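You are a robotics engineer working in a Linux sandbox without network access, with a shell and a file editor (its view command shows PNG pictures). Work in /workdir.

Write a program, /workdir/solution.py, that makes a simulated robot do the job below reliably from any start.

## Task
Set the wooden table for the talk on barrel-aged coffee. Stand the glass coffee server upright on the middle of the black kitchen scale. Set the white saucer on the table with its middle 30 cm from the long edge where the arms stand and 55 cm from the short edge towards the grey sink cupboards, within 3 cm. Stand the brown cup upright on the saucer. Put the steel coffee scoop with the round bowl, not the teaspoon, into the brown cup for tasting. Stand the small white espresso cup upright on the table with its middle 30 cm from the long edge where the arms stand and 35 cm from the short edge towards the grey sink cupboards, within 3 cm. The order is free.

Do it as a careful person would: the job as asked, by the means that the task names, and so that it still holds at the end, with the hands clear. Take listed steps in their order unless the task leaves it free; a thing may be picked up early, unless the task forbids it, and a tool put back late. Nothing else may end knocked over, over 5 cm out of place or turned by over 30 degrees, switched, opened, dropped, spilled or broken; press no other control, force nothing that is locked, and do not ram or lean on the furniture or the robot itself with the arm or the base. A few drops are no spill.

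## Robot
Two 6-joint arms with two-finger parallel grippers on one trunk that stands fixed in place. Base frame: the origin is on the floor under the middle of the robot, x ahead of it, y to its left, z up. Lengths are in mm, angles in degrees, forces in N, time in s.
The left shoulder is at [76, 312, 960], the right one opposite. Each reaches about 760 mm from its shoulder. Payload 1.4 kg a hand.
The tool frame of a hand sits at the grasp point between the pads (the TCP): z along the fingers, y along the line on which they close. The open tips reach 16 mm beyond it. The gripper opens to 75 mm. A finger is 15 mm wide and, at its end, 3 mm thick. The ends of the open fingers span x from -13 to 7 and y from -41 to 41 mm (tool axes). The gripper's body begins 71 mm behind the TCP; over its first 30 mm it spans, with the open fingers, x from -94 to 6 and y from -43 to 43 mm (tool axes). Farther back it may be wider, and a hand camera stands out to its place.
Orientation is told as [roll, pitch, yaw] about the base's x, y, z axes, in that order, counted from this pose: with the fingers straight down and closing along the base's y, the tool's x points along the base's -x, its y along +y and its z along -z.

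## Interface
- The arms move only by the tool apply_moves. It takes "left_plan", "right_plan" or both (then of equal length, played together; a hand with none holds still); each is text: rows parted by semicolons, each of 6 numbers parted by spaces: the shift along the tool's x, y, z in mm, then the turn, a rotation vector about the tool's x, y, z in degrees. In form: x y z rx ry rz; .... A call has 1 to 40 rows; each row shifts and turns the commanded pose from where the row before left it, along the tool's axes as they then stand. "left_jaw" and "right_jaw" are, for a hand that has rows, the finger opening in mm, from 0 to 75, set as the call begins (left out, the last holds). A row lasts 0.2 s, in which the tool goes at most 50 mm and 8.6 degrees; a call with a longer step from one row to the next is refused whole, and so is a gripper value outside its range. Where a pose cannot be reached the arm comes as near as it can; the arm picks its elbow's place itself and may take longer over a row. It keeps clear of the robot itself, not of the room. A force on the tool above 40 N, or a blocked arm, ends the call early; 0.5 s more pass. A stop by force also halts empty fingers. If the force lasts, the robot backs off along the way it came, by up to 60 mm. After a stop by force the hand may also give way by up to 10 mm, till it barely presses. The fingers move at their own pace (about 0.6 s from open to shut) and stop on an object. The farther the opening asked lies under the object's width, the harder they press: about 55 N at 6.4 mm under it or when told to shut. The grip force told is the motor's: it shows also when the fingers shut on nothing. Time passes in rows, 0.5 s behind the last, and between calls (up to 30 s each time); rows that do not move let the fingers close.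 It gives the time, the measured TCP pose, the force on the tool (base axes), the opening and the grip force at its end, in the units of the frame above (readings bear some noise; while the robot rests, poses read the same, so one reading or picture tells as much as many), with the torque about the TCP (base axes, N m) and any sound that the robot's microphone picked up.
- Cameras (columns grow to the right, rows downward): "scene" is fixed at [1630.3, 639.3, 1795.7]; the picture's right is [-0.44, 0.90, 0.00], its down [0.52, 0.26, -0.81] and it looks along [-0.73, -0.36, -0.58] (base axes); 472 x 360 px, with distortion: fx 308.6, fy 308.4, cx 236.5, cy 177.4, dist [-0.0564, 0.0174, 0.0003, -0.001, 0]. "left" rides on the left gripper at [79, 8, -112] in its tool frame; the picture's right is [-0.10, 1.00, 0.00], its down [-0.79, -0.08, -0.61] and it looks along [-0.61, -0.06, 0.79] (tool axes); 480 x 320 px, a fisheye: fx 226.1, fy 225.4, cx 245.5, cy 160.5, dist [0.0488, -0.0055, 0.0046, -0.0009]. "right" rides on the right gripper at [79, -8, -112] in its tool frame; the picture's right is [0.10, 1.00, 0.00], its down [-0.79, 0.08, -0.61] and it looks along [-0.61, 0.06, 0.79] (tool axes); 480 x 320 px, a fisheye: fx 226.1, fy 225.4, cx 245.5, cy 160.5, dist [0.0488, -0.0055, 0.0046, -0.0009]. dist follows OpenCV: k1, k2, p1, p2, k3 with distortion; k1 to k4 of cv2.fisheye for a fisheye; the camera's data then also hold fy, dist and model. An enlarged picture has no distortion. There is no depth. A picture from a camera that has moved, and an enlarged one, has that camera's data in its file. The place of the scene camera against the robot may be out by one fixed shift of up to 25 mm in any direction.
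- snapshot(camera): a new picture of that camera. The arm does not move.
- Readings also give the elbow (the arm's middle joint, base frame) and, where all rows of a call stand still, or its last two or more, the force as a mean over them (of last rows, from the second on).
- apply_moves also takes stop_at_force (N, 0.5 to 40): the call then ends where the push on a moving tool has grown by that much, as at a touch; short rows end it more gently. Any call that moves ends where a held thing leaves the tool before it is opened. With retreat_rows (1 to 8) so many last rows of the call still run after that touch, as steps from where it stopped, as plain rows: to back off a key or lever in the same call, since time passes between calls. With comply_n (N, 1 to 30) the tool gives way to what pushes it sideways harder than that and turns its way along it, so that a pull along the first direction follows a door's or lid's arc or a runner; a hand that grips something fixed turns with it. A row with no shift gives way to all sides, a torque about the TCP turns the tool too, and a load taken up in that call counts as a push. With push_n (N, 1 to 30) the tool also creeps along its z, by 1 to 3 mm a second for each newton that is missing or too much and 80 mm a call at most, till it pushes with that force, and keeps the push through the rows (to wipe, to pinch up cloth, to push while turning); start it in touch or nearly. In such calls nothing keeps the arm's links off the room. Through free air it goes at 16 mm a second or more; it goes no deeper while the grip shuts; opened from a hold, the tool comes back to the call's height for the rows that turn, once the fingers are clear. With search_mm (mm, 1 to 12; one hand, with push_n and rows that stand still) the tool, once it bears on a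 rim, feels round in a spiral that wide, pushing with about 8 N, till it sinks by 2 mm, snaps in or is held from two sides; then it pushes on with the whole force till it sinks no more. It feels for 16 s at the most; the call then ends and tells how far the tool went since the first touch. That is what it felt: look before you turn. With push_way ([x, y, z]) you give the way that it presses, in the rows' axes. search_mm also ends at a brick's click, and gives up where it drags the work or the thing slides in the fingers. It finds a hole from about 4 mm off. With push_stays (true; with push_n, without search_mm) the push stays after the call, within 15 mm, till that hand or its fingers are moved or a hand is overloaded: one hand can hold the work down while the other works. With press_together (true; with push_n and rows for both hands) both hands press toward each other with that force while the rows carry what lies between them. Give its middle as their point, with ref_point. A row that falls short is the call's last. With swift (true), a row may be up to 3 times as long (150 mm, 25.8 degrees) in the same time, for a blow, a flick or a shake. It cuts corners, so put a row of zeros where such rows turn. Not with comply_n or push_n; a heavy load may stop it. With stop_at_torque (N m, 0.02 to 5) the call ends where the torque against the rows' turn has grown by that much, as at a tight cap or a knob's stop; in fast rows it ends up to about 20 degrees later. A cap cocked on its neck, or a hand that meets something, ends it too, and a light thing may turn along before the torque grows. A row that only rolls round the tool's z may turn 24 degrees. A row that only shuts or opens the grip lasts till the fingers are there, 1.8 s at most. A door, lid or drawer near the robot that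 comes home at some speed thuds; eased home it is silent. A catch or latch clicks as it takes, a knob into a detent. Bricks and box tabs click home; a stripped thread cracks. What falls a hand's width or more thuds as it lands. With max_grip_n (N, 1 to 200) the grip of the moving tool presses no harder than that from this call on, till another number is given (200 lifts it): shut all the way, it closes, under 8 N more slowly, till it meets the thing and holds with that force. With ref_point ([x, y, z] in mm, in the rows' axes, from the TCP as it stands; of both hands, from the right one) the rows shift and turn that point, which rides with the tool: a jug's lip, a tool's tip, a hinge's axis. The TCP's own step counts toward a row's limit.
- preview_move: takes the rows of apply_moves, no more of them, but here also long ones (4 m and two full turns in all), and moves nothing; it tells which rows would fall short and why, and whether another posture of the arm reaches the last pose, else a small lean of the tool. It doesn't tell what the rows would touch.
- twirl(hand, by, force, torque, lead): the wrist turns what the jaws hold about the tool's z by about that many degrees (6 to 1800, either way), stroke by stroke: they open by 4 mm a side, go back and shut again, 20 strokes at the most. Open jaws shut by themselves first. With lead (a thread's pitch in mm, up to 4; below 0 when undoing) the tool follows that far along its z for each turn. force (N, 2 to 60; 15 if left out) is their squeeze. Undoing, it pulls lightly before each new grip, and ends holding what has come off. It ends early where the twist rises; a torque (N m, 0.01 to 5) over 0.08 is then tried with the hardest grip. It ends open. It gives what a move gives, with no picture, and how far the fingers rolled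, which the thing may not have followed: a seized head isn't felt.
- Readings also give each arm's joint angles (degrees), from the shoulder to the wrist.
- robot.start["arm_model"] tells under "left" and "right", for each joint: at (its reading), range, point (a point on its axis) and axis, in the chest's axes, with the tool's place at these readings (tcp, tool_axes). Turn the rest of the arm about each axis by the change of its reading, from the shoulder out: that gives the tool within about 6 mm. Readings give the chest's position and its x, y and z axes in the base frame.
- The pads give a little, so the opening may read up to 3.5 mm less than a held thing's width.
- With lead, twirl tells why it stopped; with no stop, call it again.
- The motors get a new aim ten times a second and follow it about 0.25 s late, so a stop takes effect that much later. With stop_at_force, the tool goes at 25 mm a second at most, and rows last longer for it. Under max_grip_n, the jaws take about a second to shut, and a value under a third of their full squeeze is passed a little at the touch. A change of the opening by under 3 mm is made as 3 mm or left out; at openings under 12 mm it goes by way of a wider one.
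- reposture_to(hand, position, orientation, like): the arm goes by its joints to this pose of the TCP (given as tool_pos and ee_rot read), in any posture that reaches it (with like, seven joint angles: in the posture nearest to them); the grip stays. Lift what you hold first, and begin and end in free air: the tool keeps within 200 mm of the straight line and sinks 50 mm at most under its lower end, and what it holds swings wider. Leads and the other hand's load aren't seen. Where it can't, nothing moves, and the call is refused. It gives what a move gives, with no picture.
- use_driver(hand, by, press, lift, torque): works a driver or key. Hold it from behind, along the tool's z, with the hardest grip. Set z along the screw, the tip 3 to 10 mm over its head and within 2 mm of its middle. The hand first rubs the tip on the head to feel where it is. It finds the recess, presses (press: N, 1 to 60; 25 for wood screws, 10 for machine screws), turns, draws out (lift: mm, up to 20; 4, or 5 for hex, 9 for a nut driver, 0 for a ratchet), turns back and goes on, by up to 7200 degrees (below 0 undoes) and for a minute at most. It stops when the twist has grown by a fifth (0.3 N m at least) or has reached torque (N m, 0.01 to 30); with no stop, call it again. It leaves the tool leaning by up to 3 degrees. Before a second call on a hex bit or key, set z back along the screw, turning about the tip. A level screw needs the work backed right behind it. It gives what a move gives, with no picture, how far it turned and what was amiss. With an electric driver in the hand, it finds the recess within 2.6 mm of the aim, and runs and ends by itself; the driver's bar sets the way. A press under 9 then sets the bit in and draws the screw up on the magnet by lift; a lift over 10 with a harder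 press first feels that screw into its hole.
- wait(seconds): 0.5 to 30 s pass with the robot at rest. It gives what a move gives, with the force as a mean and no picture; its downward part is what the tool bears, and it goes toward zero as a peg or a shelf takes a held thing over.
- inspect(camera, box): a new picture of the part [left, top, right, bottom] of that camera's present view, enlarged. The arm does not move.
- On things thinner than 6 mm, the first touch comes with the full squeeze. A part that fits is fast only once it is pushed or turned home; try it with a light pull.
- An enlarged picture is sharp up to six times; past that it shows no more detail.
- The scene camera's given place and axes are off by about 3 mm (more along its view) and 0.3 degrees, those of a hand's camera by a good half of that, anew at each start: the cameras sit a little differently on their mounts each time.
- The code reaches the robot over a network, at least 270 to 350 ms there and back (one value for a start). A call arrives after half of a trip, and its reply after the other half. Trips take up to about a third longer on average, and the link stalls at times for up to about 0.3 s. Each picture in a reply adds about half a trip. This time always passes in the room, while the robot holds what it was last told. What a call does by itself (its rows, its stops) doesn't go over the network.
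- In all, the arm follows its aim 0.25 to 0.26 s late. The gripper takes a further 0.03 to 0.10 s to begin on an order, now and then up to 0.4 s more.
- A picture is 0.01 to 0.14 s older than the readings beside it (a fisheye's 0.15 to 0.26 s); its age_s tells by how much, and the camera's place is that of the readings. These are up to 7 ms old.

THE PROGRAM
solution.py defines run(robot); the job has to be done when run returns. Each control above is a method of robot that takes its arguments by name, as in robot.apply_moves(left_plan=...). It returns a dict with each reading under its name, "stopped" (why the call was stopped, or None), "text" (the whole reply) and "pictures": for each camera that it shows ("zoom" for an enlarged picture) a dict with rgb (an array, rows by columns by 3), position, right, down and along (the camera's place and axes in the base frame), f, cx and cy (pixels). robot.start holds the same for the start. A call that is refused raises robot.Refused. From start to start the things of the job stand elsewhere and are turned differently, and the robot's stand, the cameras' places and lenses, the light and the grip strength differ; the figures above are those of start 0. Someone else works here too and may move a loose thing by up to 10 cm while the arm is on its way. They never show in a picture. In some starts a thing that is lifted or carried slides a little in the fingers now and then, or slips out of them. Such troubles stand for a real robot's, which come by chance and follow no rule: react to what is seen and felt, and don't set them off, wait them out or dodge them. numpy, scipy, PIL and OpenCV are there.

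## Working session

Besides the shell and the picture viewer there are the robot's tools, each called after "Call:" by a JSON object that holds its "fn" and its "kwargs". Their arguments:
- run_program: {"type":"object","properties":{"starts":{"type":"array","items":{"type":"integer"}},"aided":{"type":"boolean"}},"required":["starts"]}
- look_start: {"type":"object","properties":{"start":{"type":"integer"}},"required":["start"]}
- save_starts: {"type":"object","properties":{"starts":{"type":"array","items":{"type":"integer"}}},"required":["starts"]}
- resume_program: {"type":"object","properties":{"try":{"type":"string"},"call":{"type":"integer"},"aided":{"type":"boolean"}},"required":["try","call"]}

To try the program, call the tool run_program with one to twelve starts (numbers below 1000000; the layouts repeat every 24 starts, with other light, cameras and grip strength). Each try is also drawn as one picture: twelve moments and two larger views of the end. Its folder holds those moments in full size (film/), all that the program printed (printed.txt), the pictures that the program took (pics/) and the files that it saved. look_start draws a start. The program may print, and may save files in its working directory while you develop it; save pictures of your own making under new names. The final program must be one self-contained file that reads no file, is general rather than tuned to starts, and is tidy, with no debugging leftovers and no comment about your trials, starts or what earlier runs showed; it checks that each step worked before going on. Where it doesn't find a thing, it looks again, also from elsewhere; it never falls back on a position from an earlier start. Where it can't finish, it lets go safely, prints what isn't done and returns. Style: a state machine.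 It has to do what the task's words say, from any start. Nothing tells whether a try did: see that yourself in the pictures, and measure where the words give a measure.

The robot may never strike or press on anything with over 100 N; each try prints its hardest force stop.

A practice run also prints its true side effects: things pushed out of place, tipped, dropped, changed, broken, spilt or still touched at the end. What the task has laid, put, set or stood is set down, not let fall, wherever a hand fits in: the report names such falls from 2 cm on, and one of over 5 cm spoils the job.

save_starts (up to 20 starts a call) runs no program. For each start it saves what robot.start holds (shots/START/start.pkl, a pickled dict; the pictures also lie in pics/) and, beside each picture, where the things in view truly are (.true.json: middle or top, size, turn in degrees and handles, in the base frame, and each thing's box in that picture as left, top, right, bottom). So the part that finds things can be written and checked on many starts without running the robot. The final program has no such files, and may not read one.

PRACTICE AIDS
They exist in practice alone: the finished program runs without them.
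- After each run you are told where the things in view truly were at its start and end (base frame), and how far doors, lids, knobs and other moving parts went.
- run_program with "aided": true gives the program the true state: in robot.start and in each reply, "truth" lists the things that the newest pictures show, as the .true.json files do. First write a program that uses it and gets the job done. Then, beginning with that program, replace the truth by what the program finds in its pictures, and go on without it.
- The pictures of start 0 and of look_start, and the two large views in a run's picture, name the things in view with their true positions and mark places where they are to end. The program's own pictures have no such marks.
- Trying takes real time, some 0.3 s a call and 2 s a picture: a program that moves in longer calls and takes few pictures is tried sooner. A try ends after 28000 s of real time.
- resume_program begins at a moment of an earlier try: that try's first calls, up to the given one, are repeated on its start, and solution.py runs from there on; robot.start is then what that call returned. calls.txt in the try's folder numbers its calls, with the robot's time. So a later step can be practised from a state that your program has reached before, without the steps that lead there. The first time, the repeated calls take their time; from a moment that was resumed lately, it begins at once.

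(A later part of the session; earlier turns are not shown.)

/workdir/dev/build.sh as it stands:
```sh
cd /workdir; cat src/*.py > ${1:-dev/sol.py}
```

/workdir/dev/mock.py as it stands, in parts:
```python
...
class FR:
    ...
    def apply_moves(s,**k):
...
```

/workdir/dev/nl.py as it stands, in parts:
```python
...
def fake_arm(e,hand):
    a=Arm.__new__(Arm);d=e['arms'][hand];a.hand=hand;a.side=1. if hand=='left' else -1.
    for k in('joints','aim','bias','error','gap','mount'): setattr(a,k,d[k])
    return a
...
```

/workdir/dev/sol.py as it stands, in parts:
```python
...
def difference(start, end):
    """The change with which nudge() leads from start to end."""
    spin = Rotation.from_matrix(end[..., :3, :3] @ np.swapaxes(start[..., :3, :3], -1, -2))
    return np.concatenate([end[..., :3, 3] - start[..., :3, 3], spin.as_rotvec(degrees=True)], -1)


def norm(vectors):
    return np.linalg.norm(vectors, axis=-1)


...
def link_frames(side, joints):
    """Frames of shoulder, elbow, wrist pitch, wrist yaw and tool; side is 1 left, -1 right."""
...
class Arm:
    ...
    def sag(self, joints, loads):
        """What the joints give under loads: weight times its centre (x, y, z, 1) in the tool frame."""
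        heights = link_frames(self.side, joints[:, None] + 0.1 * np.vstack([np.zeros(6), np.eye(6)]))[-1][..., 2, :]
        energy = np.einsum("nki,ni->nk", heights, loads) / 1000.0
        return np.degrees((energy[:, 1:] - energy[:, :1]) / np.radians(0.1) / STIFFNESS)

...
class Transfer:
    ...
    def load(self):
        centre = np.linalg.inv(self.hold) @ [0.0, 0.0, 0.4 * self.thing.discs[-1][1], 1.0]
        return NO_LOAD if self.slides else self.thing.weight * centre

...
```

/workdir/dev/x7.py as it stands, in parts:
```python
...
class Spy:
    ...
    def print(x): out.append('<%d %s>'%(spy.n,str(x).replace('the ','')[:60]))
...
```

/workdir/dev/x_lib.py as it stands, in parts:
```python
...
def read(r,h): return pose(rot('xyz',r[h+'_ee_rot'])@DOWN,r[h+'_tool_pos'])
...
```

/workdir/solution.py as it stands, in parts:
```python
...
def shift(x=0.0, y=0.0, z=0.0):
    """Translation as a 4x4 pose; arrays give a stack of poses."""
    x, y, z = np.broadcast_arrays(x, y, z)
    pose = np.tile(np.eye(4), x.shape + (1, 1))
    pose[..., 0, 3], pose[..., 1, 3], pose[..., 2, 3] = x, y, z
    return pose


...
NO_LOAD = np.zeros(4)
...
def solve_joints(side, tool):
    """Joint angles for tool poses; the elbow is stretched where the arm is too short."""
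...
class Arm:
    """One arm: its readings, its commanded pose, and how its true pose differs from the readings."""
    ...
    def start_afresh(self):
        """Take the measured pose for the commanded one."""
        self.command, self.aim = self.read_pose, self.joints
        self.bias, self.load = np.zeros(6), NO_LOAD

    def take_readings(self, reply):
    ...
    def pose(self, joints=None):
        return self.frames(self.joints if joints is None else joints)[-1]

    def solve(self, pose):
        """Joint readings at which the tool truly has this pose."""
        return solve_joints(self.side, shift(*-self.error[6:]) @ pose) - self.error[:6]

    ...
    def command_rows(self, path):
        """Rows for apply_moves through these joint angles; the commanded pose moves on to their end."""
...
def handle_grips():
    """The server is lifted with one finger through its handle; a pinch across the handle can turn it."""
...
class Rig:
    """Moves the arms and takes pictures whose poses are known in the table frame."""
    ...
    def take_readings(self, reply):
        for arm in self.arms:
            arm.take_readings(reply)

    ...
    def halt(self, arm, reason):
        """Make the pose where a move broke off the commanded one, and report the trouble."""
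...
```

```bash
cd /workdir; cat dev/x7.py dev/mk.sh dev/t41.py; ls runs | tail -30; ls runs/016_start47; python dev/t41.py runs/016_start47 | head -80
```

```text
import pickle, time
LOG=[]
from builtins import print
class Spy:
    def __init__(s,r): s.r=r;s.start=r.start;s.Refused=r.Refused;s.n=0;s.truth={};s.note(r.start);s.state=''
    def note(s,rep):
        for t in rep.get('truth') or []: s.truth[t['name']]=t
    def __getattr__(s,name):
        def call(**k):
            rep=getattr(s.r,name)(**k);s.n+=1;s.note(rep);j=s.job;T=j.transfer
            e=dict(kind='pic' if name in('snapshot','inspect') else 'move',call=name,n=s.n,state=s.state,thing=T and T.thing.name,truth=dict(s.truth),clock=rep.get('clock'),
                arms={a.hand:dict(joints=a.joints,aim=a.aim,bias=a.bias,error=a.error,gap=a.gap,mount=a.mount,tool=a.pose()) for a in j.rig.arms},hand=T and T.arm.hand,holding=T and T.gap is not None,plan=T and dict(hold=T.hold,goal=T.goal,grip=T.grip),
                poses={t.name:t.pose for t in j.scene.things},rests={t.name:t.rests_on and t.rests_on.name for t in j.scene.things},table=j.rig.table and (j.rig.table.corner,j.rig.table.camera),cpu=time.process_time())
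            if e['kind']=='pic':
                cam=list(rep['pictures'])[0];e['cam']=cam;e['shot']={k:v for k,v in rep['pictures'][cam].items() if k!='rgb'};e['tag']=s.state+' '+(e['thing'] or '')
            else: e['text']=rep['text'];e['stopped']=rep['stopped']
            LOG.append(e);return rep
        return call
def run(robot):
    global print
    spy=Spy(robot);job=spy.job=Job(spy);out=[];say=print
    def print(x): out.append('<%d %s>'%(spy.n,str(x).replace('the ','')[:60]))
    def wrapped(name):
        f=getattr(job,name)
        def g():
            spy.state=name;r=f();T=job.transfer
            if name=='choose' and T: out.append('%s%s/%s%d'%(T.thing.name[:3],'' if (T.goal[2,3]>3 if T.thing.belongs_on else norm(T.goal[:3,3]-job.goal_point(T.thing))<1) else '*',T.arm.hand[0],T.grip))
            if name=='look_around': out.append('LOOK%s'%[len(a.sightings) for a in job.rig.arms])
            return r
        return g
    for st in State:
        if st is not State.DONE: setattr(job,st.value,wrapped(st.value))
    t0=time.process_time()
    try: job.run()
    finally:
        LOG.append(dict(LOG[-1],kind='end',state='end',poses={t.name:t.pose for t in job.scene.things}))
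        pickle.dump(LOG,open('log.pkl','wb'));say(' '.join(out)[:420],'cpu %.0f'%(time.process_time()-t0));print=say
cd /workdir; bash dev/build.sh; cat src/*.py dev/x7.py > solution.py; python3 -c "import solution"
from nl import *
import glob,os,re
np.set_printoptions(precision=1,suppress=True,linewidth=250)
for run in sys.argv[1:]:
    L=pickle.load(open('/workdir/runs/'+run+'/log.pkl','rb'));prev=None;F=None;clock=0
    for e,f in zip(L,L[1:]):
        if e['kind']!='move': continue
        if e['thing']=='server' and e['holding'] and e['call']=='apply_moves' and e['state'] in('lift','watch','carry','set_down') and e['plan']['grip']>=7:
            h=e['hand'];a=fake_arm(e,h)
            load=6.3*(np.linalg.inv(e['plan']['hold'])@[0,0,.4*117,1])
            cmd=a.aim+a.bias+a.sag(a.aim[None],load[None])[0]
            C=link_frames(a.side,cmd)[-1]
            d0=difference(link_frames(a.side,a.joints)[-1],C);d1=difference(link_frames(a.side,f['arms'][h]['joints'])[-1],C)
            t=e['truth']['coffee server']
            print(e['n'],e['state'][:4],'B' if e['stopped'] else ' ','dt %.1f'%(e['clock']-clock),'step',(difference(prev,C)[:3] if prev is not None else ''),'lag0 %.0f %.1f lag1 %.0f %.1f'%(norm(d0[:3]),norm(d0[3:]),norm(d1[:3]),norm(d1[3:])),F,'z%.0f'%(t['centre'][2]-900),{k:v for k,v in t.items() if 'tilt' in k})
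            prev=C
        else: prev=None
        clock=e['clock']
        if e['hand']: F=re.search(e['hand']+r'_wrist_force: (.*)',e['text']).group(1)
013_start33
013_start34
013_start35
013_start36
013_start37
014_start28
015_start26
015_start27
015_start28
015_start29
015_start30
015_start31
015_start38
015_start39
015_start40
015_start41
015_start42
015_start43
016_start44
016_start45
016_start46
016_start47
016_start48
016_start49
016_start56
016_start57
016_start58
016_start59
016_start60
016_start61
calls.txt
film
film.png
log.pkl
pics
printed.txt
solution.pyTraceback (most recent call last):
  File "/workdir/dev/t41.py", line 5, in <module>
    L=pickle.load(open('/workdir/runs/'+run+'/log.pkl','rb'));prev=None;F=None;clock=0
                  ~~~~^^^^^^^^^^^^^^^^^^^^^^^^^^^^^^^^^^^^^^
FileNotFoundError: [Errno 2] No such file or directory: '/workdir/runs/runs/016_start47/log.pkl'
```

```bash
cd /workdir/dev; python t41.py 016_start47 | head -90; cat /workdir/runs/016_start47/printed.txt | head -30; sed -n 120,150p /workdir/runs/016_start47/calls.txt | cut -c1-400
```

```text
130 lift B dt 2.2 step  lag0 58 11.0 lag1 55 10.2 [-1.9, 1.6, 1.2] z62 {'tilt': 2}
132 lift B dt 2.3 step  lag0 69 12.9 lag1 71 13.1 [-0.2, 0.0, -0.1] z61 {'tilt': 1}
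134 set_   dt 1.9 step  lag0 55 11.2 lag1 56 10.4 [-0.2, 0.0, 1.0] z60 {'tilt': 1}
135 set_   dt 1.1 step [0. 0. 0.] lag0 56 10.4 lag1 55 10.3 [0.8, -3.6, 2.0] z60 {'tilt': 1}
182 lift   dt 1.4 step  lag0 61 10.8 lag1 57 10.2 [-2.7, 3.8, -0.8] z60 {'tilt': 0}
183 lift B dt 2.4 step [ 1.9  5.5 22.7] lag0 79 11.2 lag1 79 12.6 [-6.2, 8.6, -5.7] z61 {'tilt': 1}
185 lift   dt 1.4 step  lag0 61 10.8 lag1 58 10.2 [-0.5, 0.6, 2.1] z61 {'tilt': 1}
186 lift   dt 1.8 step [-0.1  5.2 18.6] lag0 75 11.8 lag1 72 12.0 [-2.2, 3.0, -4.8] z63 {'tilt': 2}
187 lift   dt 1.2 step [-0.4  2.8  9. ] lag0 81 12.9 lag1 70 11.5 [2.5, -3.9, -9.2] z74 {'tilt': 1}
188 set_ B dt 2.5 step [ -1.1   1.6 -25.9] lag0 44 11.5 lag1 65 12.0 [4.6, -7.8, -5.1] z60 {'tilt': 0}
238 lift   dt 1.4 step  lag0 64 12.3 lag1 61 11.5 [-3.1, 3.7, -0.4] z61 {'tilt': 2}
239 lift B dt 2.6 step [ 2.5 -0.5 19.9] lag0 81 11.5 lag1 82 14.1 [-4.0, 4.8, -5.2] z62 {'tilt': 4}
241 lift B dt 2.0 step  lag0 62 11.5 lag1 62 11.4 [0.1, 0.0, 0.7] z62 {'tilt': 3}
243 set_   dt 1.6 step  lag0 55 13.7 lag1 57 11.2 [-0.2, 0.4, 0.4] z60 {'tilt': 1}
244 set_   dt 1.1 step [0. 0. 0.] lag0 57 11.2 lag1 57 11.2 [0.8, -0.2, 4.1] z60 {'tilt': 1}
291 lift B dt 2.0 step  lag0 61 10.9 lag1 61 10.8 [-3.9, 3.6, 0.3] z61 {'tilt': 2}
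293 lift   dt 1.4 step  lag0 60 10.5 lag1 57 10.1 [-0.3, 0.1, 0.2] z61 {'tilt': 1}
294 lift   dt 1.9 step [ 1.1  7.  21.4] lag0 77 10.7 lag1 75 12.0 [1.0, -0.8, -4.7] z62 {'tilt': 3}
295 lift   dt 1.1 step [ 1.1  3.1 11.5] lag0 87 12.7 lag1 76 12.2 [-0.1, -1.1, -9.9] z72 {'tilt': 3}
296 watc B dt 1.5 step [-0.6 -0.1  3.2] lag0 79 12.6 lag1 93 15.7 [0.0, -0.5, -10.3] z63 {'tilt': 4}
298 set_   dt 2.0 step  lag0 55 14.6 lag1 57 11.2 [0.0, -0.9, 0.4] z60 {'tilt': 1}
299 set_   dt 1.1 step [0. 0. 0.] lag0 57 11.2 lag1 57 11.2 [-1.7, 1.2, 2.7] z60 {'tilt': 1}
345 lift   dt 1.7 step  lag0 60 11.6 lag1 56 10.7 [-1.3, 1.6, -0.3] z62 {'tilt': 2}
346 lift   dt 1.8 step [ 1.9  0.7 20.8] lag0 76 10.8 lag1 71 12.3 [-2.2, 3.1, -6.1] z63 {'tilt': 4}
347 lift   dt 1.1 step [-4.2  2.8  5.2] lag0 75 11.7 lag1 73 12.7 [1.6, -0.5, -9.4] z65 {'tilt': 5}
350 watc B dt 3.0 step [-1.6  0.9  3.2] lag0 76 12.9 lag1 80 14.4 [1.7, -1.4, -9.5] z65 {'tilt': 5}
352 lift B dt 2.3 step  lag0 66 13.0 lag1 66 12.9 [-0.9, 0.6, -0.5] z64 {'tilt': 5}
354 set_   dt 1.8 step  lag0 50 14.7 lag1 52 11.6 [-0.5, 0.7, -0.4] z63 {'tilt': 3}
355 set_   dt 1.1 step [0. 0. 0.] lag0 52 11.6 lag1 53 11.7 [-2.3, 1.3, 3.9] z63 {'tilt': 3}
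402 lift   dt 1.6 step  lag0 63 11.7 lag1 59 11.0 [-1.3, 1.3, 1.9] z60 {'tilt': 1}
403 lift   dt 1.8 step [ 2.1  1.9 20.7] lag0 79 11.1 lag1 73 12.2 [-4.2, 4.4, -5.8] z64 {'tilt': 2}
404 lift   dt 1.1 step [-1.   2.9  6.9] lag0 79 12.3 lag1 79 13.0 [-1.9, 0.5, -9.4] z63 {'tilt': 2}
407 watc B dt 3.0 step [-0.4  1.5  6.2] lag0 84 13.6 lag1 92 15.9 [-0.9, -0.1, -12.2] z62 {'tilt': 3}
409 lift   dt 1.6 step  lag0 63 11.6 lag1 60 11.1 [-0.5, 0.3, -0.2] z62 {'tilt': 3}
410 lift B dt 2.3 step [ 6.1 -0.5 15.4] lag0 77 14.5 lag1 82 15.1 [-1.3, 1.3, -6.2] z61 {'tilt': 1}
412 set_   dt 1.8 step  lag0 57 15.1 lag1 58 11.7 [0.2, -0.4, -0.5] z60 {'tilt': 0}
413 set_   dt 1.0 step [0. 0. 0.] lag0 58 11.7 lag1 58 11.7 [-4.0, 1.3, 3.1] z60 {'tilt': 0}
461 lift   dt 1.4 step  lag0 56 9.9 lag1 51 9.1 [-1.9, 1.6, 2.3] z60 {'tilt': 0}
462 lift   dt 1.9 step [ 2.2  1.6 20.3] lag0 71 9.1 lag1 67 10.6 [0.6, -2.2, -2.6] z64 {'tilt': 1}
463 lift   dt 1.0 step [-1.8  2.   8.1] lag0 74 11.1 lag1 71 11.1 [-1.0, -0.6, -9.5] z66 {'tilt': 2}
466 watc   dt 2.6 step [-1.   1.4  5.5] lag0 76 11.6 lag1 69 11.0 [0.0, -0.3, -8.7] z73 {'tilt': 1}
467 carr   dt 2.8 step [74.4 18.  28.8] lag0 131 13.2 lag1 67 11.2 [0.5, -0.6, -9.3] z104 {'tilt': 2}
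470 watc B dt 3.0 step [  2.6  -1.5 -11.7] lag0 57 10.0 lag1 99 17.5 [-1.8, 1.5, -7.8] z64 {'tilt': 5}
472 lift   dt 1.4 step  lag0 64 11.4 lag1 60 10.6 [-2.8, 2.5, -1.9] z64 {'tilt': 5}
473 lift B dt 2.8 step [10.3 -3.7 14.9] lag0 78 17.1 lag1 83 15.6 [1.1, -1.9, -5.0] z61 {'tilt': 1}
475 set_   dt 2.1 step  lag0 55 15.5 lag1 58 11.0 [1.5, -1.9, 0.4] z60 {'tilt': 0}
476 set_   dt 1.2 step [0. 0. 0.] lag0 58 11.0 lag1 57 10.9 [2.5, -2.6, 3.4] z60 {'tilt': 0}
523 lift   dt 1.4 step  lag0 64 11.6 lag1 59 10.5 [-2.6, 1.8, 1.9] z62 {'tilt': 2}
524 lift   dt 2.0 step [ 6.  -3.1 22.4] lag0 82 11.5 lag1 69 11.4 [-1.2, 2.8, -5.7] z71 {'tilt': 4}
525 lift   dt 1.1 step [-2.4 -1.   0.9] lag0 69 10.9 lag1 70 11.5 [-3.2, 4.3, -7.5] z71 {'tilt': 4}
528 watc   dt 2.4 step [-1.5 -0.7  1.4] lag0 71 11.5 lag1 71 11.7 [-1.1, 4.2, -8.1] z70 {'tilt': 4}
529 carr   dt 1.8 step [18.   8.2 17.1] lag0 92 12.1 lag1 70 11.4 [-1.5, 2.7, -8.1] z89 {'tilt': 5}
532 watc   dt 2.5 step [ 2.1  2.1 -1.5] lag0 68 11.1 lag1 67 11.3 [-6.2, 6.5, -8.4] z89 {'tilt': 5}
533 carr   dt 2.5 step [65.3 38.2  8.1] lag0 113 13.0 lag1 73 12.6 [-2.9, 2.5, -7.1] z93 {'tilt': 5}
536 watc   dt 2.5 step [ 1.9  0.7 -2. ] lag0 72 12.6 lag1 75 13.0 [-9.1, 6.4, -10.1] z89 {'tilt': 5}
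537 carr B dt 3.0 step [39.  61.9  0.8] lag0 109 14.2 lag1 84 16.1 [-5.1, 3.2, -6.7] z82 {'tilt': 5}
539 lift B dt 2.2 step  lag0 73 13.8 lag1 73 13.4 [-3.1, 0.8, -1.5] z82 {'tilt': 5}
541 set_   dt 2.5 step  lag0 37 16.3 lag1 47 8.9 [-0.8, 0.6, 0.0] z78 {'tilt': 0}
542 set_   dt 1.1 step [0. 0. 0.] lag0 47 8.9 lag1 46 8.8 [2.5, -1.6, 4.1] z78 {'tilt': 0}
LOOK[4, 4] esp/r50 ser*/r1 ser/l19 <131 lift: stopped in row 4 (left hand): arm was blocked; command> <133 lift: stopped in row 4 (left hand): arm was blocked; command> LOOK[8, 8] ser/l17 <184 lift: stopped in row 5 (left hand): arm was blocked; command> <189 set_down: stopped in row 6 (left hand): arm was blocked; com> LOOK[12, 12] ser/l20 <240 lift: stopped in row 5 (left hand): arm was blocked; command> <242 lift: cpu 249
120 215.7 s snapshot
121 216.9 s apply_moves
122 218.1 s apply_moves
123 220.2 s apply_moves
124 221.3 s apply_moves
125 222.3 s apply_moves
126 222.6 s inspect
127 223.3 s snapshot
128 224.7 s apply_moves
129 225.8 s apply_moves
130 228.0 s apply_moves
131 229.0 s reposture_to
132 231.3 s apply_moves
133 232.4 s reposture_to
134 234.3 s apply_moves
135 235.4 s apply_moves
136 236.8 s apply_moves
137 237.8 s apply_moves
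138 238.9 s apply_moves
139 241.1 s apply_moves
140 242.8 s apply_moves
141 248.9 s apply_moves
142 252.2 s apply_moves
143 252.5 s snapshot
144 257.2 s apply_moves
145 257.6 s snapshot
146 261.0 s apply_moves
147 261.4 s snapshot
148 268.2 s apply_moves
149 268.6 s snapshot
150 274.9 s apply_moves
```

```bash
cd /workdir/dev; cat > t46.py <<'E'
from nl import *
L=pickle.load(open('/workdir/runs/'+sys.argv[1]+'/log.pkl','rb'))
for e in L:
    if e['kind']=='move' and e['n'] in map(int,sys.argv[2:]): print(e['n'],e['text'])
E
python t46.py 016_start47 129 130 131 182; cat nl.py
```

```text
129 clock: 225.8
left_tool_pos: [373.1, -107.9, 991.6]
left_ee_rot: [-25.5, -70.8, -28.2]
left_wrist_force: [-1.9, 1.6, 1.2]
left_mean force: [-1.5, 1.84, 1.4]
left_wrist_torque: [0.38, -0.17, 0.01]
left_finger_gap: 10.3
left_grip_force: 50.5
left_joint angles: [50.5, 11.6, 0.0, 119.0, -23.3, 85.6, 7.2]
left_elbow: [107.0, 242.9, 1219.1]
right_tool_pos: [127.0, -544.3, 1035.6]
right_ee_rot: [-0.2, -39.6, -74.9]
right_wrist_force: [1.7, -0.8, 0.9]
right_mean force: [1.08, -0.58, 1.07]
right_wrist_torque: [0.06, 0.03, -0.04]
right_finger_gap: 25.8
right_grip_force: 0.2
right_joint angles: [-74.4, -29.7, 0.0, 119.8, 50.3, 90.5, 0.4]
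right_elbow: [30.0, -193.1, 1189.0]
left joints allow a turn about the tool's z of: [120.0, -110.0]
chest position: [-0.0, 0.2, 959.9]
chest axes: [[1.0, 0.0, 0.0001], [0.0, 1.0, 0.0], [-0.0001, 0.0, 1.0]]
130 clock: 228.0
left_tool_pos: [375.7, -107.5, 994.1]
left_ee_rot: [-23.8, -71.7, -29.4]
left_wrist_force: [1.0, -1.0, -0.3]
left_wrist_torque: [0.05, -0.09, -0.01]
left_finger_gap: 10.3
left_grip_force: 50.6
left_joint angles: [50.5, 11.6, 0.0, 118.9, -23.9, 86.3, 6.5]
left_elbow: [106.0, 243.9, 1219.0]
right_tool_pos: [127.1, -544.2, 1035.5]
right_ee_rot: [-0.2, -39.6, -74.9]
right_wrist_force: [-0.2, -0.2, -0.4]
right_wrist_torque: [0.02, 0.0, -0.03]
right_finger_gap: 25.8
right_grip_force: 0.0
right_joint angles: [-74.3, -29.7, 0.0, 119.8, 50.4, 90.6, 0.4]
right_elbow: [30.0, -193.1, 1189.0]
left joints allow a turn about the tool's z of: [120.0, -110.0]
chest position: [-0.0, 0.2, 959.9]
chest axes: [[1.0, 0.0, 0.0], [0.0, 1.0, 0.0], [0.0, 0.0, 1.0]]
stops so far: 1
stopped in row 4 (left hand): the arm was blocked; the commanded pose is now the measured one
131 clock: 229.0
left_tool_pos: [375.4, -107.2, 993.3]
left_ee_rot: [-22.5, -71.7, -31.0]
left_wrist_force: [-0.2, 0.0, -0.1]
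left_wrist_torque: [0.08, -0.13, 0.02]
left_finger_gap: 10.3
left_grip_force: 49.8
left_joint angles: [50.5, 11.6, 0.0, 119.0, -23.7, 86.1, 6.0]
left_elbow: [107.0, 244.0, 1218.8]
right_tool_pos: [127.1, -544.2, 1035.5]
right_ee_rot: [-0.2, -39.6, -74.9]
right_wrist_force: [-0.2, -0.4, -0.3]
right_wrist_torque: [0.0, 0.02, 0.02]
right_finger_gap: 25.8
right_grip_force: 0.0
right_joint angles: [-74.3, -29.7, 0.0, 119.8, 50.3, 90.6, 0.4]
right_elbow: [30.0, -193.1, 1189.0]
chest position: [-0.0, 0.2, 959.9]
chest axes: [[1.0, 0.0, 0.0], [0.0, 1.0, 0.0], [0.0, 0.0, 1.0]]
stops so far: 1
182 clock: 335.7
left_tool_pos: [383.2, -121.1, 987.2]
left_ee_rot: [-27.7, -67.9, -6.2]
left_wrist_force: [-6.2, 8.6, -5.7]
left_wrist_torque: [-0.23, 0.4, 0.1]
left_finger_gap: 11.4
left_grip_force: 49.9
left_joint angles: [57.3, 16.4, 0.0, 111.6, -17.2, 110.3, 18.2]
left_elbow: [111.2, 220.9, 1212.9]
right_tool_pos: [128.0, -544.6, 1037.7]
right_ee_rot: [-0.2, -39.3, -75.0]
right_wrist_force: [1.1, -1.2, 0.3]
right_wrist_torque: [0.03, 0.03, -0.02]
right_finger_gap: 74.9
right_grip_force: 0.1
right_joint angles: [-74.1, -29.2, 0.0, 119.0, 51.0, 90.7, 0.7]
right_elbow: [30.1, -195.0, 1189.9]
left joints allow a turn about the tool's z of: [130.0, -100.0]
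chest position: [0.1, 0.2, 959.9]
chest axes: [[1.0, 0.0, -0.0001], [0.0, 1.0, 0.0], [0.0001, 0.0, 1.0]]
stops so far: 2
from tl import *
from t9 import TB
def NL(run): return load(run)
def fake_arm(e,hand):
    a=Arm.__new__(Arm);d=e['arms'][hand];a.hand=hand;a.side=1. if hand=='left' else -1.
    for k in('joints','aim','bias','error','gap','mount'): setattr(a,k,d[k])
    return a
def picture(e):
    shot=dict(e['shot'],rgb=rgb(e))
    if e['cam'] in('zoom','scene'): return Picture(shot,e['table'][1] if e['table'] else camera_pose(shot)).without([b for h in HANDS for b in arm_outlines(fake_arm(e,h))])
    return Rig.hand_picture(fake_arm(e,e['cam']),shot)
def crop(p,pt,half=110,out=300,gamma=.6,im=None):
    u,v=p.project(np.array([pt]))[0];s=p.shot['f']/norm(pt-p.pose[:3,3]);r=half*s
    im=(255*(p.shot['rgb']/255.)**gamma).astype(np.uint8) if im is None else im
    if not(0<u<im.shape[1] and 0<v<im.shape[0]): return None
    k=out/(2*r);M=np.array([[k,0,out/2-k*u],[0,k,out/2-k*v]])
    return cv2.warpAffine(im,M,(out,out),flags=cv2.INTER_CUBIC)
def groups(L):
    """runs of consecutive pictures"""
    out=[];cur=[]
    for e in L:
        if e['kind']=='pic' and (not cur or cur[-1]['state']==e['state']): cur.append(e)
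        else:
            if cur: out.append(cur)
            cur=[e] if e['kind']=='pic' else []
    return [g for g in out+[cur] if g and g[0]['state'] not in('unfold','look_around')]
def true_scene(e):
    r=type('R',(),{})();r.table=TB(e['table'][0]);sc=Scene(r)
    for t in sc.things:
        T=tp(e,t.name)
        if T is None: continue
        T[2,3]-=dict(saucer=10,server=60,scoop=12,scale=18).get(t.name,29 if t.name=='brown cup' else 22)
        if abs(T[2,3])<2.5:T[2,3]=0
        t.pose=T;t.rests_on=t.belongs_on if T[2,3]>3 else None
    return sc
```

```bash
cd /workdir/dev; cat > t47.py <<'E'
from nl import *
import glob,os,re
np.set_printoptions(precision=1,suppress=True,linewidth=250)
rows=[]
for d in sorted(glob.glob('/workdir/runs/01[56]_*')):
    run=os.path.basename(d)
    L=pickle.load(open(d+'/log.pkl','rb'));nb=n=0;lags=[];tq=[]
    for e,f in zip(L,L[1:]):
        if e['kind']!='move': continue
        if e['thing']=='server' and e['holding'] and e['call']=='apply_moves' and e['state'] in('lift','watch','carry') and e['plan']['grip']>=7:
            h=e['hand'];a=fake_arm(e,h)
            load=6.3*(np.linalg.inv(e['plan']['hold'])@[0,0,.4*117,1])
            cmd=a.aim+a.bias+a.sag(a.aim[None],load[None])[0]
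            C=link_frames(a.side,cmd)[-1]
            d1=difference(link_frames(a.side,f['arms'][h]['joints'])[-1],C)
            n+=1;nb+=bool(e['stopped'])
            if not e['stopped']: lags.append([norm(d1[:3]),norm(d1[3:]),*abs(cmd-f['arms'][h]['joints'])]);hh=h;q=a.aim
    if n: print(run,hh,'n',n,'blocked',nb,'median',np.median(lags,0),'max',np.max(lags,0),'q',q)
E
python t47.py
```

```text
015_start26 left n 28 blocked 0 median [46.8 12.1  0.1  1.6  2.3  6.3  2.9  1.6] max [84.2 14.3  0.3  3.6  3.2  9.3  5.6  2.8] q [24.5 24.3  2.3 -3.3 -0.6  5.8]
015_start27 left n 15 blocked 0 median [46.3  6.9  0.   1.6  2.4  4.1  2.6  2.4] max [59.   9.   0.2  2.6  2.7  5.7  3.9  2.7] q [-12.2  40.7 -24.3   6.5  26.4 -21.8]
015_start28 left n 14 blocked 0 median [51.5 12.6  0.2  1.7  2.1  6.8  1.9  1.9] max [67.9 14.7  0.4  3.6  2.9  8.5  2.9  2.6] q [  3.4  18.9   9.1  -0.7 -42.2  11.1]
015_start29 left n 13 blocked 0 median [42.9  6.7  0.2  1.9  1.4  3.7  3.   2.6] max [72.9 12.7  0.3  2.6  2.8  8.   5.1  3.3] q [ 17.2  34.  -10.5   1.    0.8  13.3]
015_start30 left n 32 blocked 0 median [67.4 11.   0.1  1.6  2.7  6.7  1.8  2. ] max [84.6 13.7  0.3  3.8  3.4  8.5  3.3  2.7] q [ 13.   49.7 -39.1  16.1 -37.1  26.1]
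015_start31 left n 85 blocked 10 median [74.1 13.4  0.1  2.4  2.3  7.4  0.5  1.9] max [89.1 15.5  0.4  4.2  4.2 10.   2.6  2.9] q [-19.5  52.1 -41.7  10.5 -15.5  -5.6]
015_start38 left n 13 blocked 0 median [66.2 10.5  0.2  1.9  2.5  6.5  1.5  2.5] max [78.2 14.   0.3  2.9  3.7  8.2  4.   2.8] q [ -1.7  40.4 -22.3   7.6  17.2  -5.5]
015_start39 left n 13 blocked 0 median [49.1 13.   0.2  1.4  2.7  6.9  1.5  2. ] max [71.4 14.2  0.4  1.7  3.2  8.7  5.3  2.5] q [12.6 17.5 13.5 -4.1 20.3  3.5]
015_start40 left n 70 blocked 0 median [69.5 11.2  0.2  2.2  2.2  6.4  1.4  2.1] max [89.  14.4  0.5  4.   3.4  8.3  5.7  2.8] q [-18.   36.7 -14.9   1.2   6.2 -12.5]
015_start41 left n 16 blocked 0 median [53.5 12.4  0.1  2.   2.6  5.8  1.9  2.4] max [68.9 13.4  0.4  2.4  3.4  7.2  3.7  2.8] q [ 17.4  54.3 -51.7  48.6  60.1 -40.1]
015_start42 left n 11 blocked 0 median [43.9  7.4  0.3  1.1  2.   5.3  2.2  2.6] max [71.4 12.4  0.5  1.7  3.1  7.4  4.3  3. ] q [22.8 28.  -0.9 -3.2  4.2  4.5]
015_start43 left n 16 blocked 0 median [61.  12.   0.2  2.   2.2  5.5  2.8  2.4] max [75.7 14.2  0.3  3.6  3.4  7.5  5.1  2.9] q [  0.5  43.7 -35.7  58.  -67.7  55.5]
016_start44 left n 25 blocked 0 median [54.   8.9  0.1  1.5  2.2  5.7  1.8  2.2] max [59.1 10.   0.5  2.5  3.3  7.6  2.7  2.6] q [ 24.7  50.  -39.6  14.9 -33.3  24.3]
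016_start45 left n 14 blocked 0 median [53.2  8.5  0.2  1.3  2.5  5.3  2.4  2.1] max [55.3  9.7  0.4  2.1  3.5  6.5  2.8  2.9] q [ -7.5  41.9 -24.4  11.5  32.5 -25.9]
016_start46 left n 12 blocked 0 median [44.9 12.2  0.1  1.5  1.9  6.7  2.2  2. ] max [62.2 13.6  0.3  1.9  3.2  8.   4.   2.5] q [ 14.9  36.7 -16.2  14.7 -45.   17.3]
016_start47 left n 44 blocked 15 median [69.1 11.4  0.2  1.8  2.5  6.9  1.2  2. ] max [78.5 13.   0.4  3.3  3.3  8.   2.3  2.7] q [-35.7  19.9   7.7  -8.3  -3.6  -8.4]
016_start48 left n 10 blocked 0 median [66.  11.2  0.2  1.6  2.6  7.1  1.2  2. ] max [68.7 12.1  0.4  2.2  2.8  7.4  1.8  2.2] q [ 14.8  39.2 -18.    2.5   9.2 -12.6]
016_start49 left n 12 blocked 0 median [68.2 12.8  0.1  1.6  2.7  7.5  0.5  2.1] max [70.1 14.2  0.2  2.8  3.   8.4  2.   2.2] q [  1.1  26.7  -1.1  -4.6 -26.3  20.7]
016_start56 left n 25 blocked 0 median [49.  12.8  0.2  1.7  2.5  6.7  0.5  1.8] max [78.3 14.7  0.3  3.   3.4  9.1  5.5  2.7] q [  1.7  36.4 -25.2  57.  -64.6  58. ]
016_start57 left n 17 blocked 0 median [44.4  6.6  0.1  1.3  2.   3.5  2.8  2.3] max [58.2  8.4  0.2  2.7  2.8  5.7  3.3  2.7] q [-13.5  44.7 -31.8  10.4  36.6 -25.5]
016_start58 left n 15 blocked 0 median [62.2 10.7  0.1  1.5  2.7  6.8  1.5  1.9] max [70.5 13.4  0.2  2.2  3.2  8.3  3.3  2.4] q [ 14.   34.5 -14.   10.8 -43.3  28. ]
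016_start59 left n 12 blocked 0 median [70.1 13.2  0.2  1.7  2.8  7.9  0.5  2.3] max [75.  14.6  0.3  2.1  3.2  9.2  1.8  2.7] q [ 31.2  40.6 -21.1   7.8   3.7   7.1]
016_start60 left n 12 blocked 0 median [42.4  6.5  0.2  1.6  1.9  4.2  2.4  2.6] max [63.2 10.5  0.3  2.5  2.5  7.2  4.2  2.9] q [  4.8  32.1  -7.8   3.2  19.7 -17.9]
016_start61 left n 24 blocked 0 median [37.9 10.9  0.2  1.2  2.3  4.2  3.   1.9] max [60.  13.4  1.   1.9  3.5  6.7  5.6  3.1] q [ 22.6  45.4 -36.   21.8 -52.7  17.5]
```

```bash
cd /workdir; cat > dev/x8.py <<'E'

import time
def run(robot):
    arm=Arm.__new__(Arm);arm.hand='left';arm.side=1.;arm.error=np.zeros(9);arm.take_readings(robot.start);arm.start_afresh()
    rig=Rig.__new__(Rig);rig.robot=robot;rig.arms=[arm]
    def sync():
        try: rig.halt(arm,'')
        except Interrupted: pass
    sync();home=arm.joints.copy()
    g=handle_grips();load=6.3*(np.linalg.inv(g.holds[19])@[0,0,.4*117,1])
    up=arm.solve(shift(z=25.)@arm.pose(home))
    def go(q,ld,n,tail='',**o):
        a=solve_joints(1.,arm.command);b=q+arm.sag(q[None],ld[None])[0]
        rows=arm.command_rows(a+np.linspace(0,1,n+1)[1:,None]*(b-a))+tail
        t=clock[0];r=robot.apply_moves(left_plan=rows,**o);arm.take_readings(r);clock[0]=r['clock']
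        d=difference(arm.read_pose,arm.command)
        if r['stopped']:
            s='B%s'%r['stopped'].split()[3];sync();clock[0]=robot.wait(seconds=.5)['clock']
        else: s='%.0f'%norm(d[:3])
        return s+'/%.1f'%(r['clock']-t)
    clock=[robot.start['clock']]
    Z=';0 0 0 0 0 0'
    for name,q,n,tail,o in [('plain4',home,4,'',{}),('zero3',home,4,Z*3,{}),('zero1',home,4,Z,{}),('swift',home,4,'',dict(swift=True)),('plain8',home,8,'',{}),('up4',up,4,'',{}),('up8',up,8,'',{}),('up8z',up,8,Z*3,{}),('up8swift',up,8,'',dict(swift=True)),('up8torque',up,8,'',dict(stop_at_torque=5.))]:
        out=[]
        for k in range(6):
            out.append(go(q,load,n,tail,**o));go(home,NO_LOAD,6)
        print(name,' '.join(out),arm.gap)
E
cp solution.py dev/solution_x7.py; cat src/*.py dev/x8.py > solution.py; python3 -c "import solution"
```

```text
(no output)
```

Call:
{"fn": "resume_program", "kwargs": {"try": "016_start47", "call": 129}}

```text
start 47: the program ran to its end; ended at 612 s after 209 calls; force stops 0; side effects: none; picture: runs/017_start47/film.png
truly, at the start (base frame, mm): coffee server middle [436.0, -80.0, 960.0], turned 100.0 degrees; kitchen scale pan top [638.0, 111.0, 918.0], turned -90.0 degrees; saucer middle [659.0, -65.0, 910.0], turned -2.0 degrees; tasting table top [800.0, -125.0, 900.0], turned -90.0 degrees; coffee cup middle [373.0, -258.0, 929.0], turned 163.0 degrees; espresso cup middle [561.0, -452.0, 922.0], turned 159.0 degrees; coffee scoop middle [411.0, 105.0, 912.0], turned -35.0 degrees; kitchen scale middle [620.0, 111.0, 909.0], turned -90.0 degrees; server lid middle [434.0, -69.0, 1017.0], turned 101.0 degrees
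truly, at the end (base frame, mm): coffee server middle [446.0, -94.0, 960.0], turned 40.0 degrees; kitchen scale pan top [638.0, 111.0, 918.0], turned -90.0 degrees; saucer middle [659.0, -65.0, 910.0], turned -2.0 degrees; tasting table top [800.0, -125.0, 900.0], turned -90.0 degrees; coffee cup middle [373.0, -258.0, 929.0], turned 163.0 degrees; espresso cup middle [612.0, -380.0, 922.0], turned 160.0 degrees; coffee scoop middle [411.0, 105.0, 912.0], turned -35.0 degrees; server lid middle [454.0, -87.0, 1017.0], turned 40.0 degrees; kitchen scale middle [620.0, 111.0, 909.0], turned -90.0 degrees
plain4 62/2.8 B4/2.1 B4/2.2 63/1.6 B4/2.1 B4/2.2 10.3
zero3 B7/2.8 B7/2.8 B7/2.8 B7/2.7 B7/2.7 B7/2.7 9.9
zero1 B5/2.4 B5/2.4 B5/2.3 63/1.8 B5/2.3 64/1.9 9.9
swift B4/2.1 B4/2.2 B4/2.2 B4/2.1 B4/2.2 B4/2.1 9.9
plain8 B8/3.0 B8/3.0 B8/2.9 B8/3.0 B8/3.0 B8/3.0 9.5
up4 B4/2.1 B4/2.3 B4/2.2 B4/2.2 B4/2.2 79/1.6 9.5
up8 78/2.4 B8/3.0 B8/2.9 B8/3.0 B8/3.0 B8/3.0 9.5
up8z B11/3.5 B11/3.5 B11/3.6 B11/3.5 B11/3.6 B11/3.6 9.1
up8swift B8/2.9 B8/2.9 11/2.4 12/2.5 10/2.4 11/2.4 0.0
up8torque 12/2.4 10/2.6 12/2.5 10/2.5 11/2.5 11/2.4 0.0
```

```bash
cd /workdir; python3 - <<'E'
s=open('dev/x8.py').read()
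i=s.index("    for name,q,n,tail,o in")
s=s[:i]+'''    out=[]
    for f in (.4,.5,.6,.7,.75,.8,.85,.9,.95):
        out.append('%.2f:'%f+go(home,f*load,4,Z*3));go(home,NO_LOAD,6)
    print(' '.join(out))
    for name,q,n,tail,o in [('wigz',home,4,';0 0 0 0 0 2;0 0 0 0 0 -2',{}),('wigx',home,4,';-6 0 0 0 0 0;6 0 0 0 0 0',{}),('wigy',home,4,';0 8 0 0 0 0;0 -8 0 0 0 0',{}),('comply',home,4,'',dict(comply_n=30.)),('force',home,4,'',dict(stop_at_force=40.)),('torque',home,4,Z,dict(stop_at_torque=5.)),('maxgrip',home,4,Z,dict(max_grip_n=200.)),('jaw',home,4,Z,dict(left_jaw=0.))]:
        out=[]
        for k in range(3):
            out.append(go(q,load,n,tail,**o));go(home,NO_LOAD,6)
        print(name,' '.join(out),arm.gap)
'''
open('dev/x8b.py','w').write(s)
E
cat src/*.py dev/x8b.py > solution.py; python3 -c "import solution"; cd dev; python t41.py 016_start59 015_start40 | head -30; python t41.py 015_start31 | grep B
```

```text
173 lift   dt 1.6 step  lag0 59 11.9 lag1 56 11.1 [-0.8, 0.3, 0.7] z61 {'tilt': 2}
174 lift   dt 1.9 step [ 4.3 -4.1 20.1] lag0 76 11.2 lag1 67 12.2 [-1.5, -1.9, -1.7] z66 {'tilt': 8}
175 lift   dt 1.1 step [-0.5  0.7  7.2] lag0 73 12.7 lag1 65 12.1 [3.4, 0.4, -8.3] z74 {'tilt': 7}
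178 carr   dt 4.1 step [ 64.9 -13.9   4.5] lag0 109 12.8 lag1 71 13.8 [-0.7, -3.0, -9.3] z74 {'tilt': 8}
181 watc   dt 2.4 step [2.4 1.4 0.3] lag0 72 14.6 lag1 69 13.8 [-7.9, -2.1, -8.0] z75 {'tilt': 8}
182 carr   dt 2.6 step [ 75.6 -11.4   4.4] lag0 124 14.5 lag1 74 14.6 [-2.4, -1.5, -5.8] z75 {'tilt': 8}
185 carr   dt 3.9 step [65.8  3.8  4.8] lag0 120 15.0 lag1 71 13.7 [-5.7, -2.3, -4.2] z82 {'tilt': 7}
188 watc   dt 2.9 step [-0.4 -0.7 -5.2] lag0 66 13.0 lag1 69 13.3 [-7.9, -1.5, -7.1] z77 {'tilt': 7}
189 carr   dt 2.2 step [42.5 16.8 24.3] lag0 114 13.5 lag1 71 13.5 [-2.8, 0.0, -7.6] z98 {'tilt': 7}
192 watc   dt 2.6 step [-1.5  2.3 -3.1] lag0 68 12.9 lag1 69 13.1 [-7.3, -2.5, -7.6] z97 {'tilt': 7}
193 carr   dt 2.7 step [ 5.7 80.3  3.1] lag0 114 12.8 lag1 75 13.1 [-1.7, -0.1, -5.6] z94 {'tilt': 8}
196 carr   dt 3.9 step [-14.4  67.8   0.4] lag0 104 12.7 lag1 75 12.8 [-7.9, -3.6, -7.3] z94 {'tilt': 8}
198 set_   dt 3.0 step [ -1.7  -1.  -28.5] lag0 48 12.7 lag1 60 11.1 [-9.9, -6.6, -8.9] z83 {'tilt': 6}
199 set_   dt 3.8 step [0. 0. 0.] lag0 60 11.1 lag1 63 10.9 [-1.0, -0.5, -3.2] z82 {'tilt': 5}
101 lift   dt 1.3 step  lag0 31 5.0 lag1 28 4.8 [-5.7, -1.5, -1.8] z60 {'tilt': 0}
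102 lift   dt 1.6 step [-0.2 -2.5 17.8] lag0 45 7.1 lag1 32 5.8 [-11.5, -2.1, -5.9] z74 {'tilt': 1}
103 lift   dt 1.0 step [ 0.9 -2.9  4.4] lag0 36 6.6 lag1 35 5.8 [-10.4, -0.9, -7.9] z75 {'tilt': 0}
105 watc   dt 1.8 step [-1.2 -0.   2.5] lag0 37 6.0 lag1 36 5.9 [-9.0, -0.1, -7.9] z76 {'tilt': 0}
106 carr   dt 6.2 step [35.9 47.9 36.4] lag0 93 49.9 lag1 75 12.0 [5.0, 1.1, -4.8] z70 {'tilt': 2}
108 watc   dt 1.9 step [-2.7 -0.9  8.5] lag0 83 12.5 lag1 74 11.9 [7.0, 3.0, -7.8] z80 {'tilt': 1}
109 carr   dt 4.8 step [-29.  -56.2 -12.7] lag0 78 40.5 lag1 68 14.0 [5.5, 2.2, -7.6] z77 {'tilt': 1}
111 watc   dt 1.8 step [-1.3 -0.7 -1.2] lag0 66 13.8 lag1 68 14.0 [1.5, -0.1, -6.8] z76 {'tilt': 1}
112 carr   dt 3.6 step [-30.2 -62.6 -16.1] lag0 72 28.7 lag1 58 14.1 [6.4, 6.8, -6.7] z71 {'tilt': 2}
114 watc   dt 1.7 step [1.6 0.8 4.2] lag0 63 14.7 lag1 61 14.4 [1.4, -0.3, -7.9] z73 {'tilt': 2}
115 watc   dt 1.1 step [1.4 0.5 2.8] lag0 64 14.8 lag1 61 14.3 [1.3, 2.1, -7.6] z76 {'tilt': 1}
116 set_   dt 2.0 step [  1.5   1.3 -25.4] lag0 38 14.3 lag1 44 12.5 [-1.3, -1.9, -8.3] z71 {'tilt': 1}
117 set_   dt 3.6 step [0. 0. 0.] lag0 44 12.5 lag1 56 14.7 [-0.8, -0.9, -3.8] z61 {'tilt': 1}
146 lift   dt 1.5 step  lag0 51 8.6 lag1 50 8.1 [-3.0, 4.0, -0.2] z60 {'tilt': 0}
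147 lift   dt 1.6 step [ 2.7  1.  18.4] lag0 68 8.6 lag1 57 8.7 [-7.0, 8.5, -3.9] z70 {'tilt': 1}
148 lift   dt 1.0 step [-1.9 -0.1  4.6] lag0 61 8.9 lag1 60 8.9 [-3.0, 4.4, -7.0] z71 {'tilt': 1}
202 set_ B dt 1.7 step [-4.7  1.7  8.2] lag0 94 13.4 lag1 97 15.1 [10.7, -3.7, -3.6] z82 {'tilt': 4}
449 lift B dt 1.8 step [-1.2 -1.5  6.3] lag0 86 13.1 lag1 94 15.6 [-6.7, 2.9, -8.5] z82 {'tilt': 4}
452 lift B dt 2.4 step [ 2.1 -0.6 17.7] lag0 88 15.2 lag1 93 15.6 [7.6, -3.7, -3.9] z81 {'tilt': 4}
509 watc B dt 2.6 step [-0.3  0.5  4.3] lag0 86 14.0 lag1 93 15.9 [-4.7, 1.3, -7.6] z84 {'tilt': 7}
512 lift B dt 2.2 step [ 2.8  1.4 14.5] lag0 87 15.3 lag1 90 15.6 [-7.0, 2.0, -8.8] z84 {'tilt': 7}
571 watc B dt 3.1 step [-0.8 -0.4  5. ] lag0 82 14.3 lag1 95 17.6 [-14.8, 3.8, -10.5] z82 {'tilt': 5}
575 lift B dt 1.7 step [0.9 1.1 7.8] lag0 89 16.1 lag1 98 18.1 [8.2, -2.3, -3.9] z82 {'tilt': 5}
637 watc B dt 1.6 step [-0.1 -0.4 -1.8] lag0 73 13.5 lag1 87 16.6 [-7.4, 1.7, -8.7] z83 {'tilt': 6}
708 watc B dt 1.7 step [ 1.   1.  -0.5] lag0 75 13.6 lag1 85 16.0 [-16.4, 4.4, -10.9] z83 {'tilt': 6}
715 watc B dt 1.8 step [-2.8 -2.6  7. ] lag0 94 16.3 lag1 99 17.3 [9.1, -2.6, -4.6] z83 {'tilt': 6}
770 lift B dt 2.8 step [-3.7  3.4 27.6] lag0 86 11.3 lag1 84 12.0 [-4.6, 2.2, -4.4] z81 {'tilt': 4}Exception ignored on flushing sys.stdout:
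BrokenPipeError: [Errno 32] Broken pipe
```

Call:
{"fn": "resume_program", "kwargs": {"try": "016_start47", "call": 129}}

```text
start 47: the program ran to its end; ended at 438 s after 115 calls; force stops 0; side effects: server is still touched; picture: runs/018_start47/film.png
truly, at the start (base frame, mm): coffee server middle [436.0, -80.0, 960.0], turned 100.0 degrees; kitchen scale pan top [638.0, 111.0, 918.0], turned -90.0 degrees; saucer middle [659.0, -65.0, 910.0], turned -2.0 degrees; tasting table top [800.0, -125.0, 900.0], turned -90.0 degrees; coffee cup middle [373.0, -258.0, 929.0], turned 163.0 degrees; espresso cup middle [561.0, -452.0, 922.0], turned 159.0 degrees; coffee scoop middle [411.0, 105.0, 912.0], turned -35.0 degrees; kitchen scale middle [620.0, 111.0, 909.0], turned -90.0 degrees; server lid middle [434.0, -69.0, 1017.0], turned 101.0 degrees
truly, at the end (base frame, mm): coffee server middle [447.0, -85.0, 960.0], turned 29.0 degrees; kitchen scale pan top [638.0, 111.0, 918.0], turned -90.0 degrees; saucer middle [659.0, -65.0, 910.0], turned -2.0 degrees; tasting table top [800.0, -125.0, 900.0], turned -90.0 degrees; coffee cup middle [373.0, -258.0, 929.0], turned 163.0 degrees; espresso cup middle [612.0, -380.0, 922.0], turned 160.0 degrees; coffee scoop middle [411.0, 105.0, 912.0], turned -35.0 degrees; server lid middle [457.0, -80.0, 1018.0], turned 29.0 degrees; kitchen scale middle [620.0, 111.0, 909.0], turned -90.0 degrees
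0.40:25/3.3 0.50:32/2.2 0.60:39/2.3 0.70:45/2.3 0.75:48/2.2 0.80:B7/2.8 0.85:B7/2.8 0.90:B7/2.7 0.95:B7/2.8
wigz B6/2.5 B6/2.5 B6/2.6 9.9
wigx B6/2.6 B6/2.7 B6/2.5 9.9
wigy B6/2.6 B6/2.6 B6/2.6 9.9
comply B4/2.3 64/1.6 B4/2.1 9.9
force 63/3.7 B4/4.1 63/3.6 9.9
torque B5/2.4 B5/2.3 B5/2.3 9.9
maxgrip B5/2.4 B5/2.3 B5/2.4 9.9
jaw B5/2.3 63/1.9 B5/2.4 9.5
```

```bash
cd /workdir; cd dev; python - <<'E'
from nl import *
for r,n in (('016_start59',173),('015_start31',146),('016_start48',0),('016_start47',130)):
    L=pickle.load(open('/workdir/runs/'+r+'/log.pkl','rb'))
    for e in L:
        if e['n']==n: print(r,e['plan']['grip'],e['hand'],e['arms'][e['hand']]['joints'].round(1),e['arms'][e['hand']]['error'].round(1));print(e['text'][:330])
E
cd ..; python3 - <<'E'
s=open('dev/x8.py').read()
i=s.index("    for name,q,n,tail,o in")
s=s[:i]+'''    out=[]
    for f in (.8,.9,1.,1.1,1.2,1.3):
        out.append('%.2f:'%f+go(home,f*load,4,Z*8));go(home,NO_LOAD,6)
    print(' '.join(out))
'''
open('dev/x8b.py','w').write(s)
E
```

```text
016_start59 11 left [ 32.5 -19.7  60.7 -13.8   2.6   8. ] [  0.4   0.2  -0.7  -5.   -1.4   0.3 -27.   -8.    1.5]
clock: 298.5
left_tool_pos: [348.4, 498.4, 947.1]
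left_ee_rot: [16.4, -62.3, 16.7]
left_wrist_force: [-1.5, -1.9, -1.7]
left_wrist_torque: [0.2, 0.52, -0.06]
left_finger_gap: 11.3
left_grip_force: 54.1
left_joint angles: [-32.5, -19.9, 0.0, 150.8, -14.4, 92.4, -7.3]
left_elbow: [1.0, 261.8, 1207.8]
right_tool_pos: [124.6, -544.9Traceback (most recent call last):
  File "<stdin>", line 5, in <module>
TypeError: 'NoneType' object is not subscriptable
```

```bash
cd /workdir; sed -i 's/g.holds\[19\]/g.holds[11]/' dev/x8b.py; cat src/*.py dev/x8b.py > solution.py; python3 -c "import solution"
```

```text
(no output)
```

Call:
{"fn": "resume_program", "kwargs": {"try": "016_start59", "call": 172}}

```text
start 59: the program ran to its end; ended at 331 s after 13 calls; force stops 0; side effects: server is still touched; picture: runs/019_start59/film.png
truly, at the start (base frame, mm): coffee server middle [381.0, 456.0, 960.0], turned -44.0 degrees; kitchen scale pan top [638.0, 596.0, 918.0], turned -90.0 degrees; saucer middle [753.0, 339.0, 910.0], turned 16.0 degrees; tasting table top [800.0, 225.0, 900.0], turned -90.0 degrees; coffee cup middle [402.0, 254.0, 929.0], turned -107.0 degrees; espresso cup middle [352.0, -45.0, 922.0], turned 135.0 degrees; coffee scoop middle [384.0, 699.0, 912.0], turned 33.0 degrees; server lid middle [389.0, 448.0, 1017.0], turned -44.0 degrees
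truly, at the end (base frame, mm): coffee server middle [391.0, 462.0, 963.0], turned -37.0 degrees; kitchen scale pan top [638.0, 596.0, 918.0], turned -90.0 degrees; saucer middle [604.0, 177.0, 910.0], turned 24.0 degrees; tasting table top [800.0, 225.0, 900.0], turned -90.0 degrees; coffee cup middle [607.0, 187.0, 935.0], turned -102.0 degrees; espresso cup middle [608.0, -33.0, 922.0], turned 134.0 degrees; coffee scoop middle [384.0, 699.0, 912.0], turned 33.0 degrees; server lid middle [403.0, 457.0, 1020.0], turned -37.0 degrees; kitchen scale middle [620.0, 596.0, 909.0], turned -90.0 degrees
0.80:41/4.4 0.90:46/3.3 1.00:51/3.3 1.10:55/3.3 1.20:58/3.3 1.30:61/3.4
```

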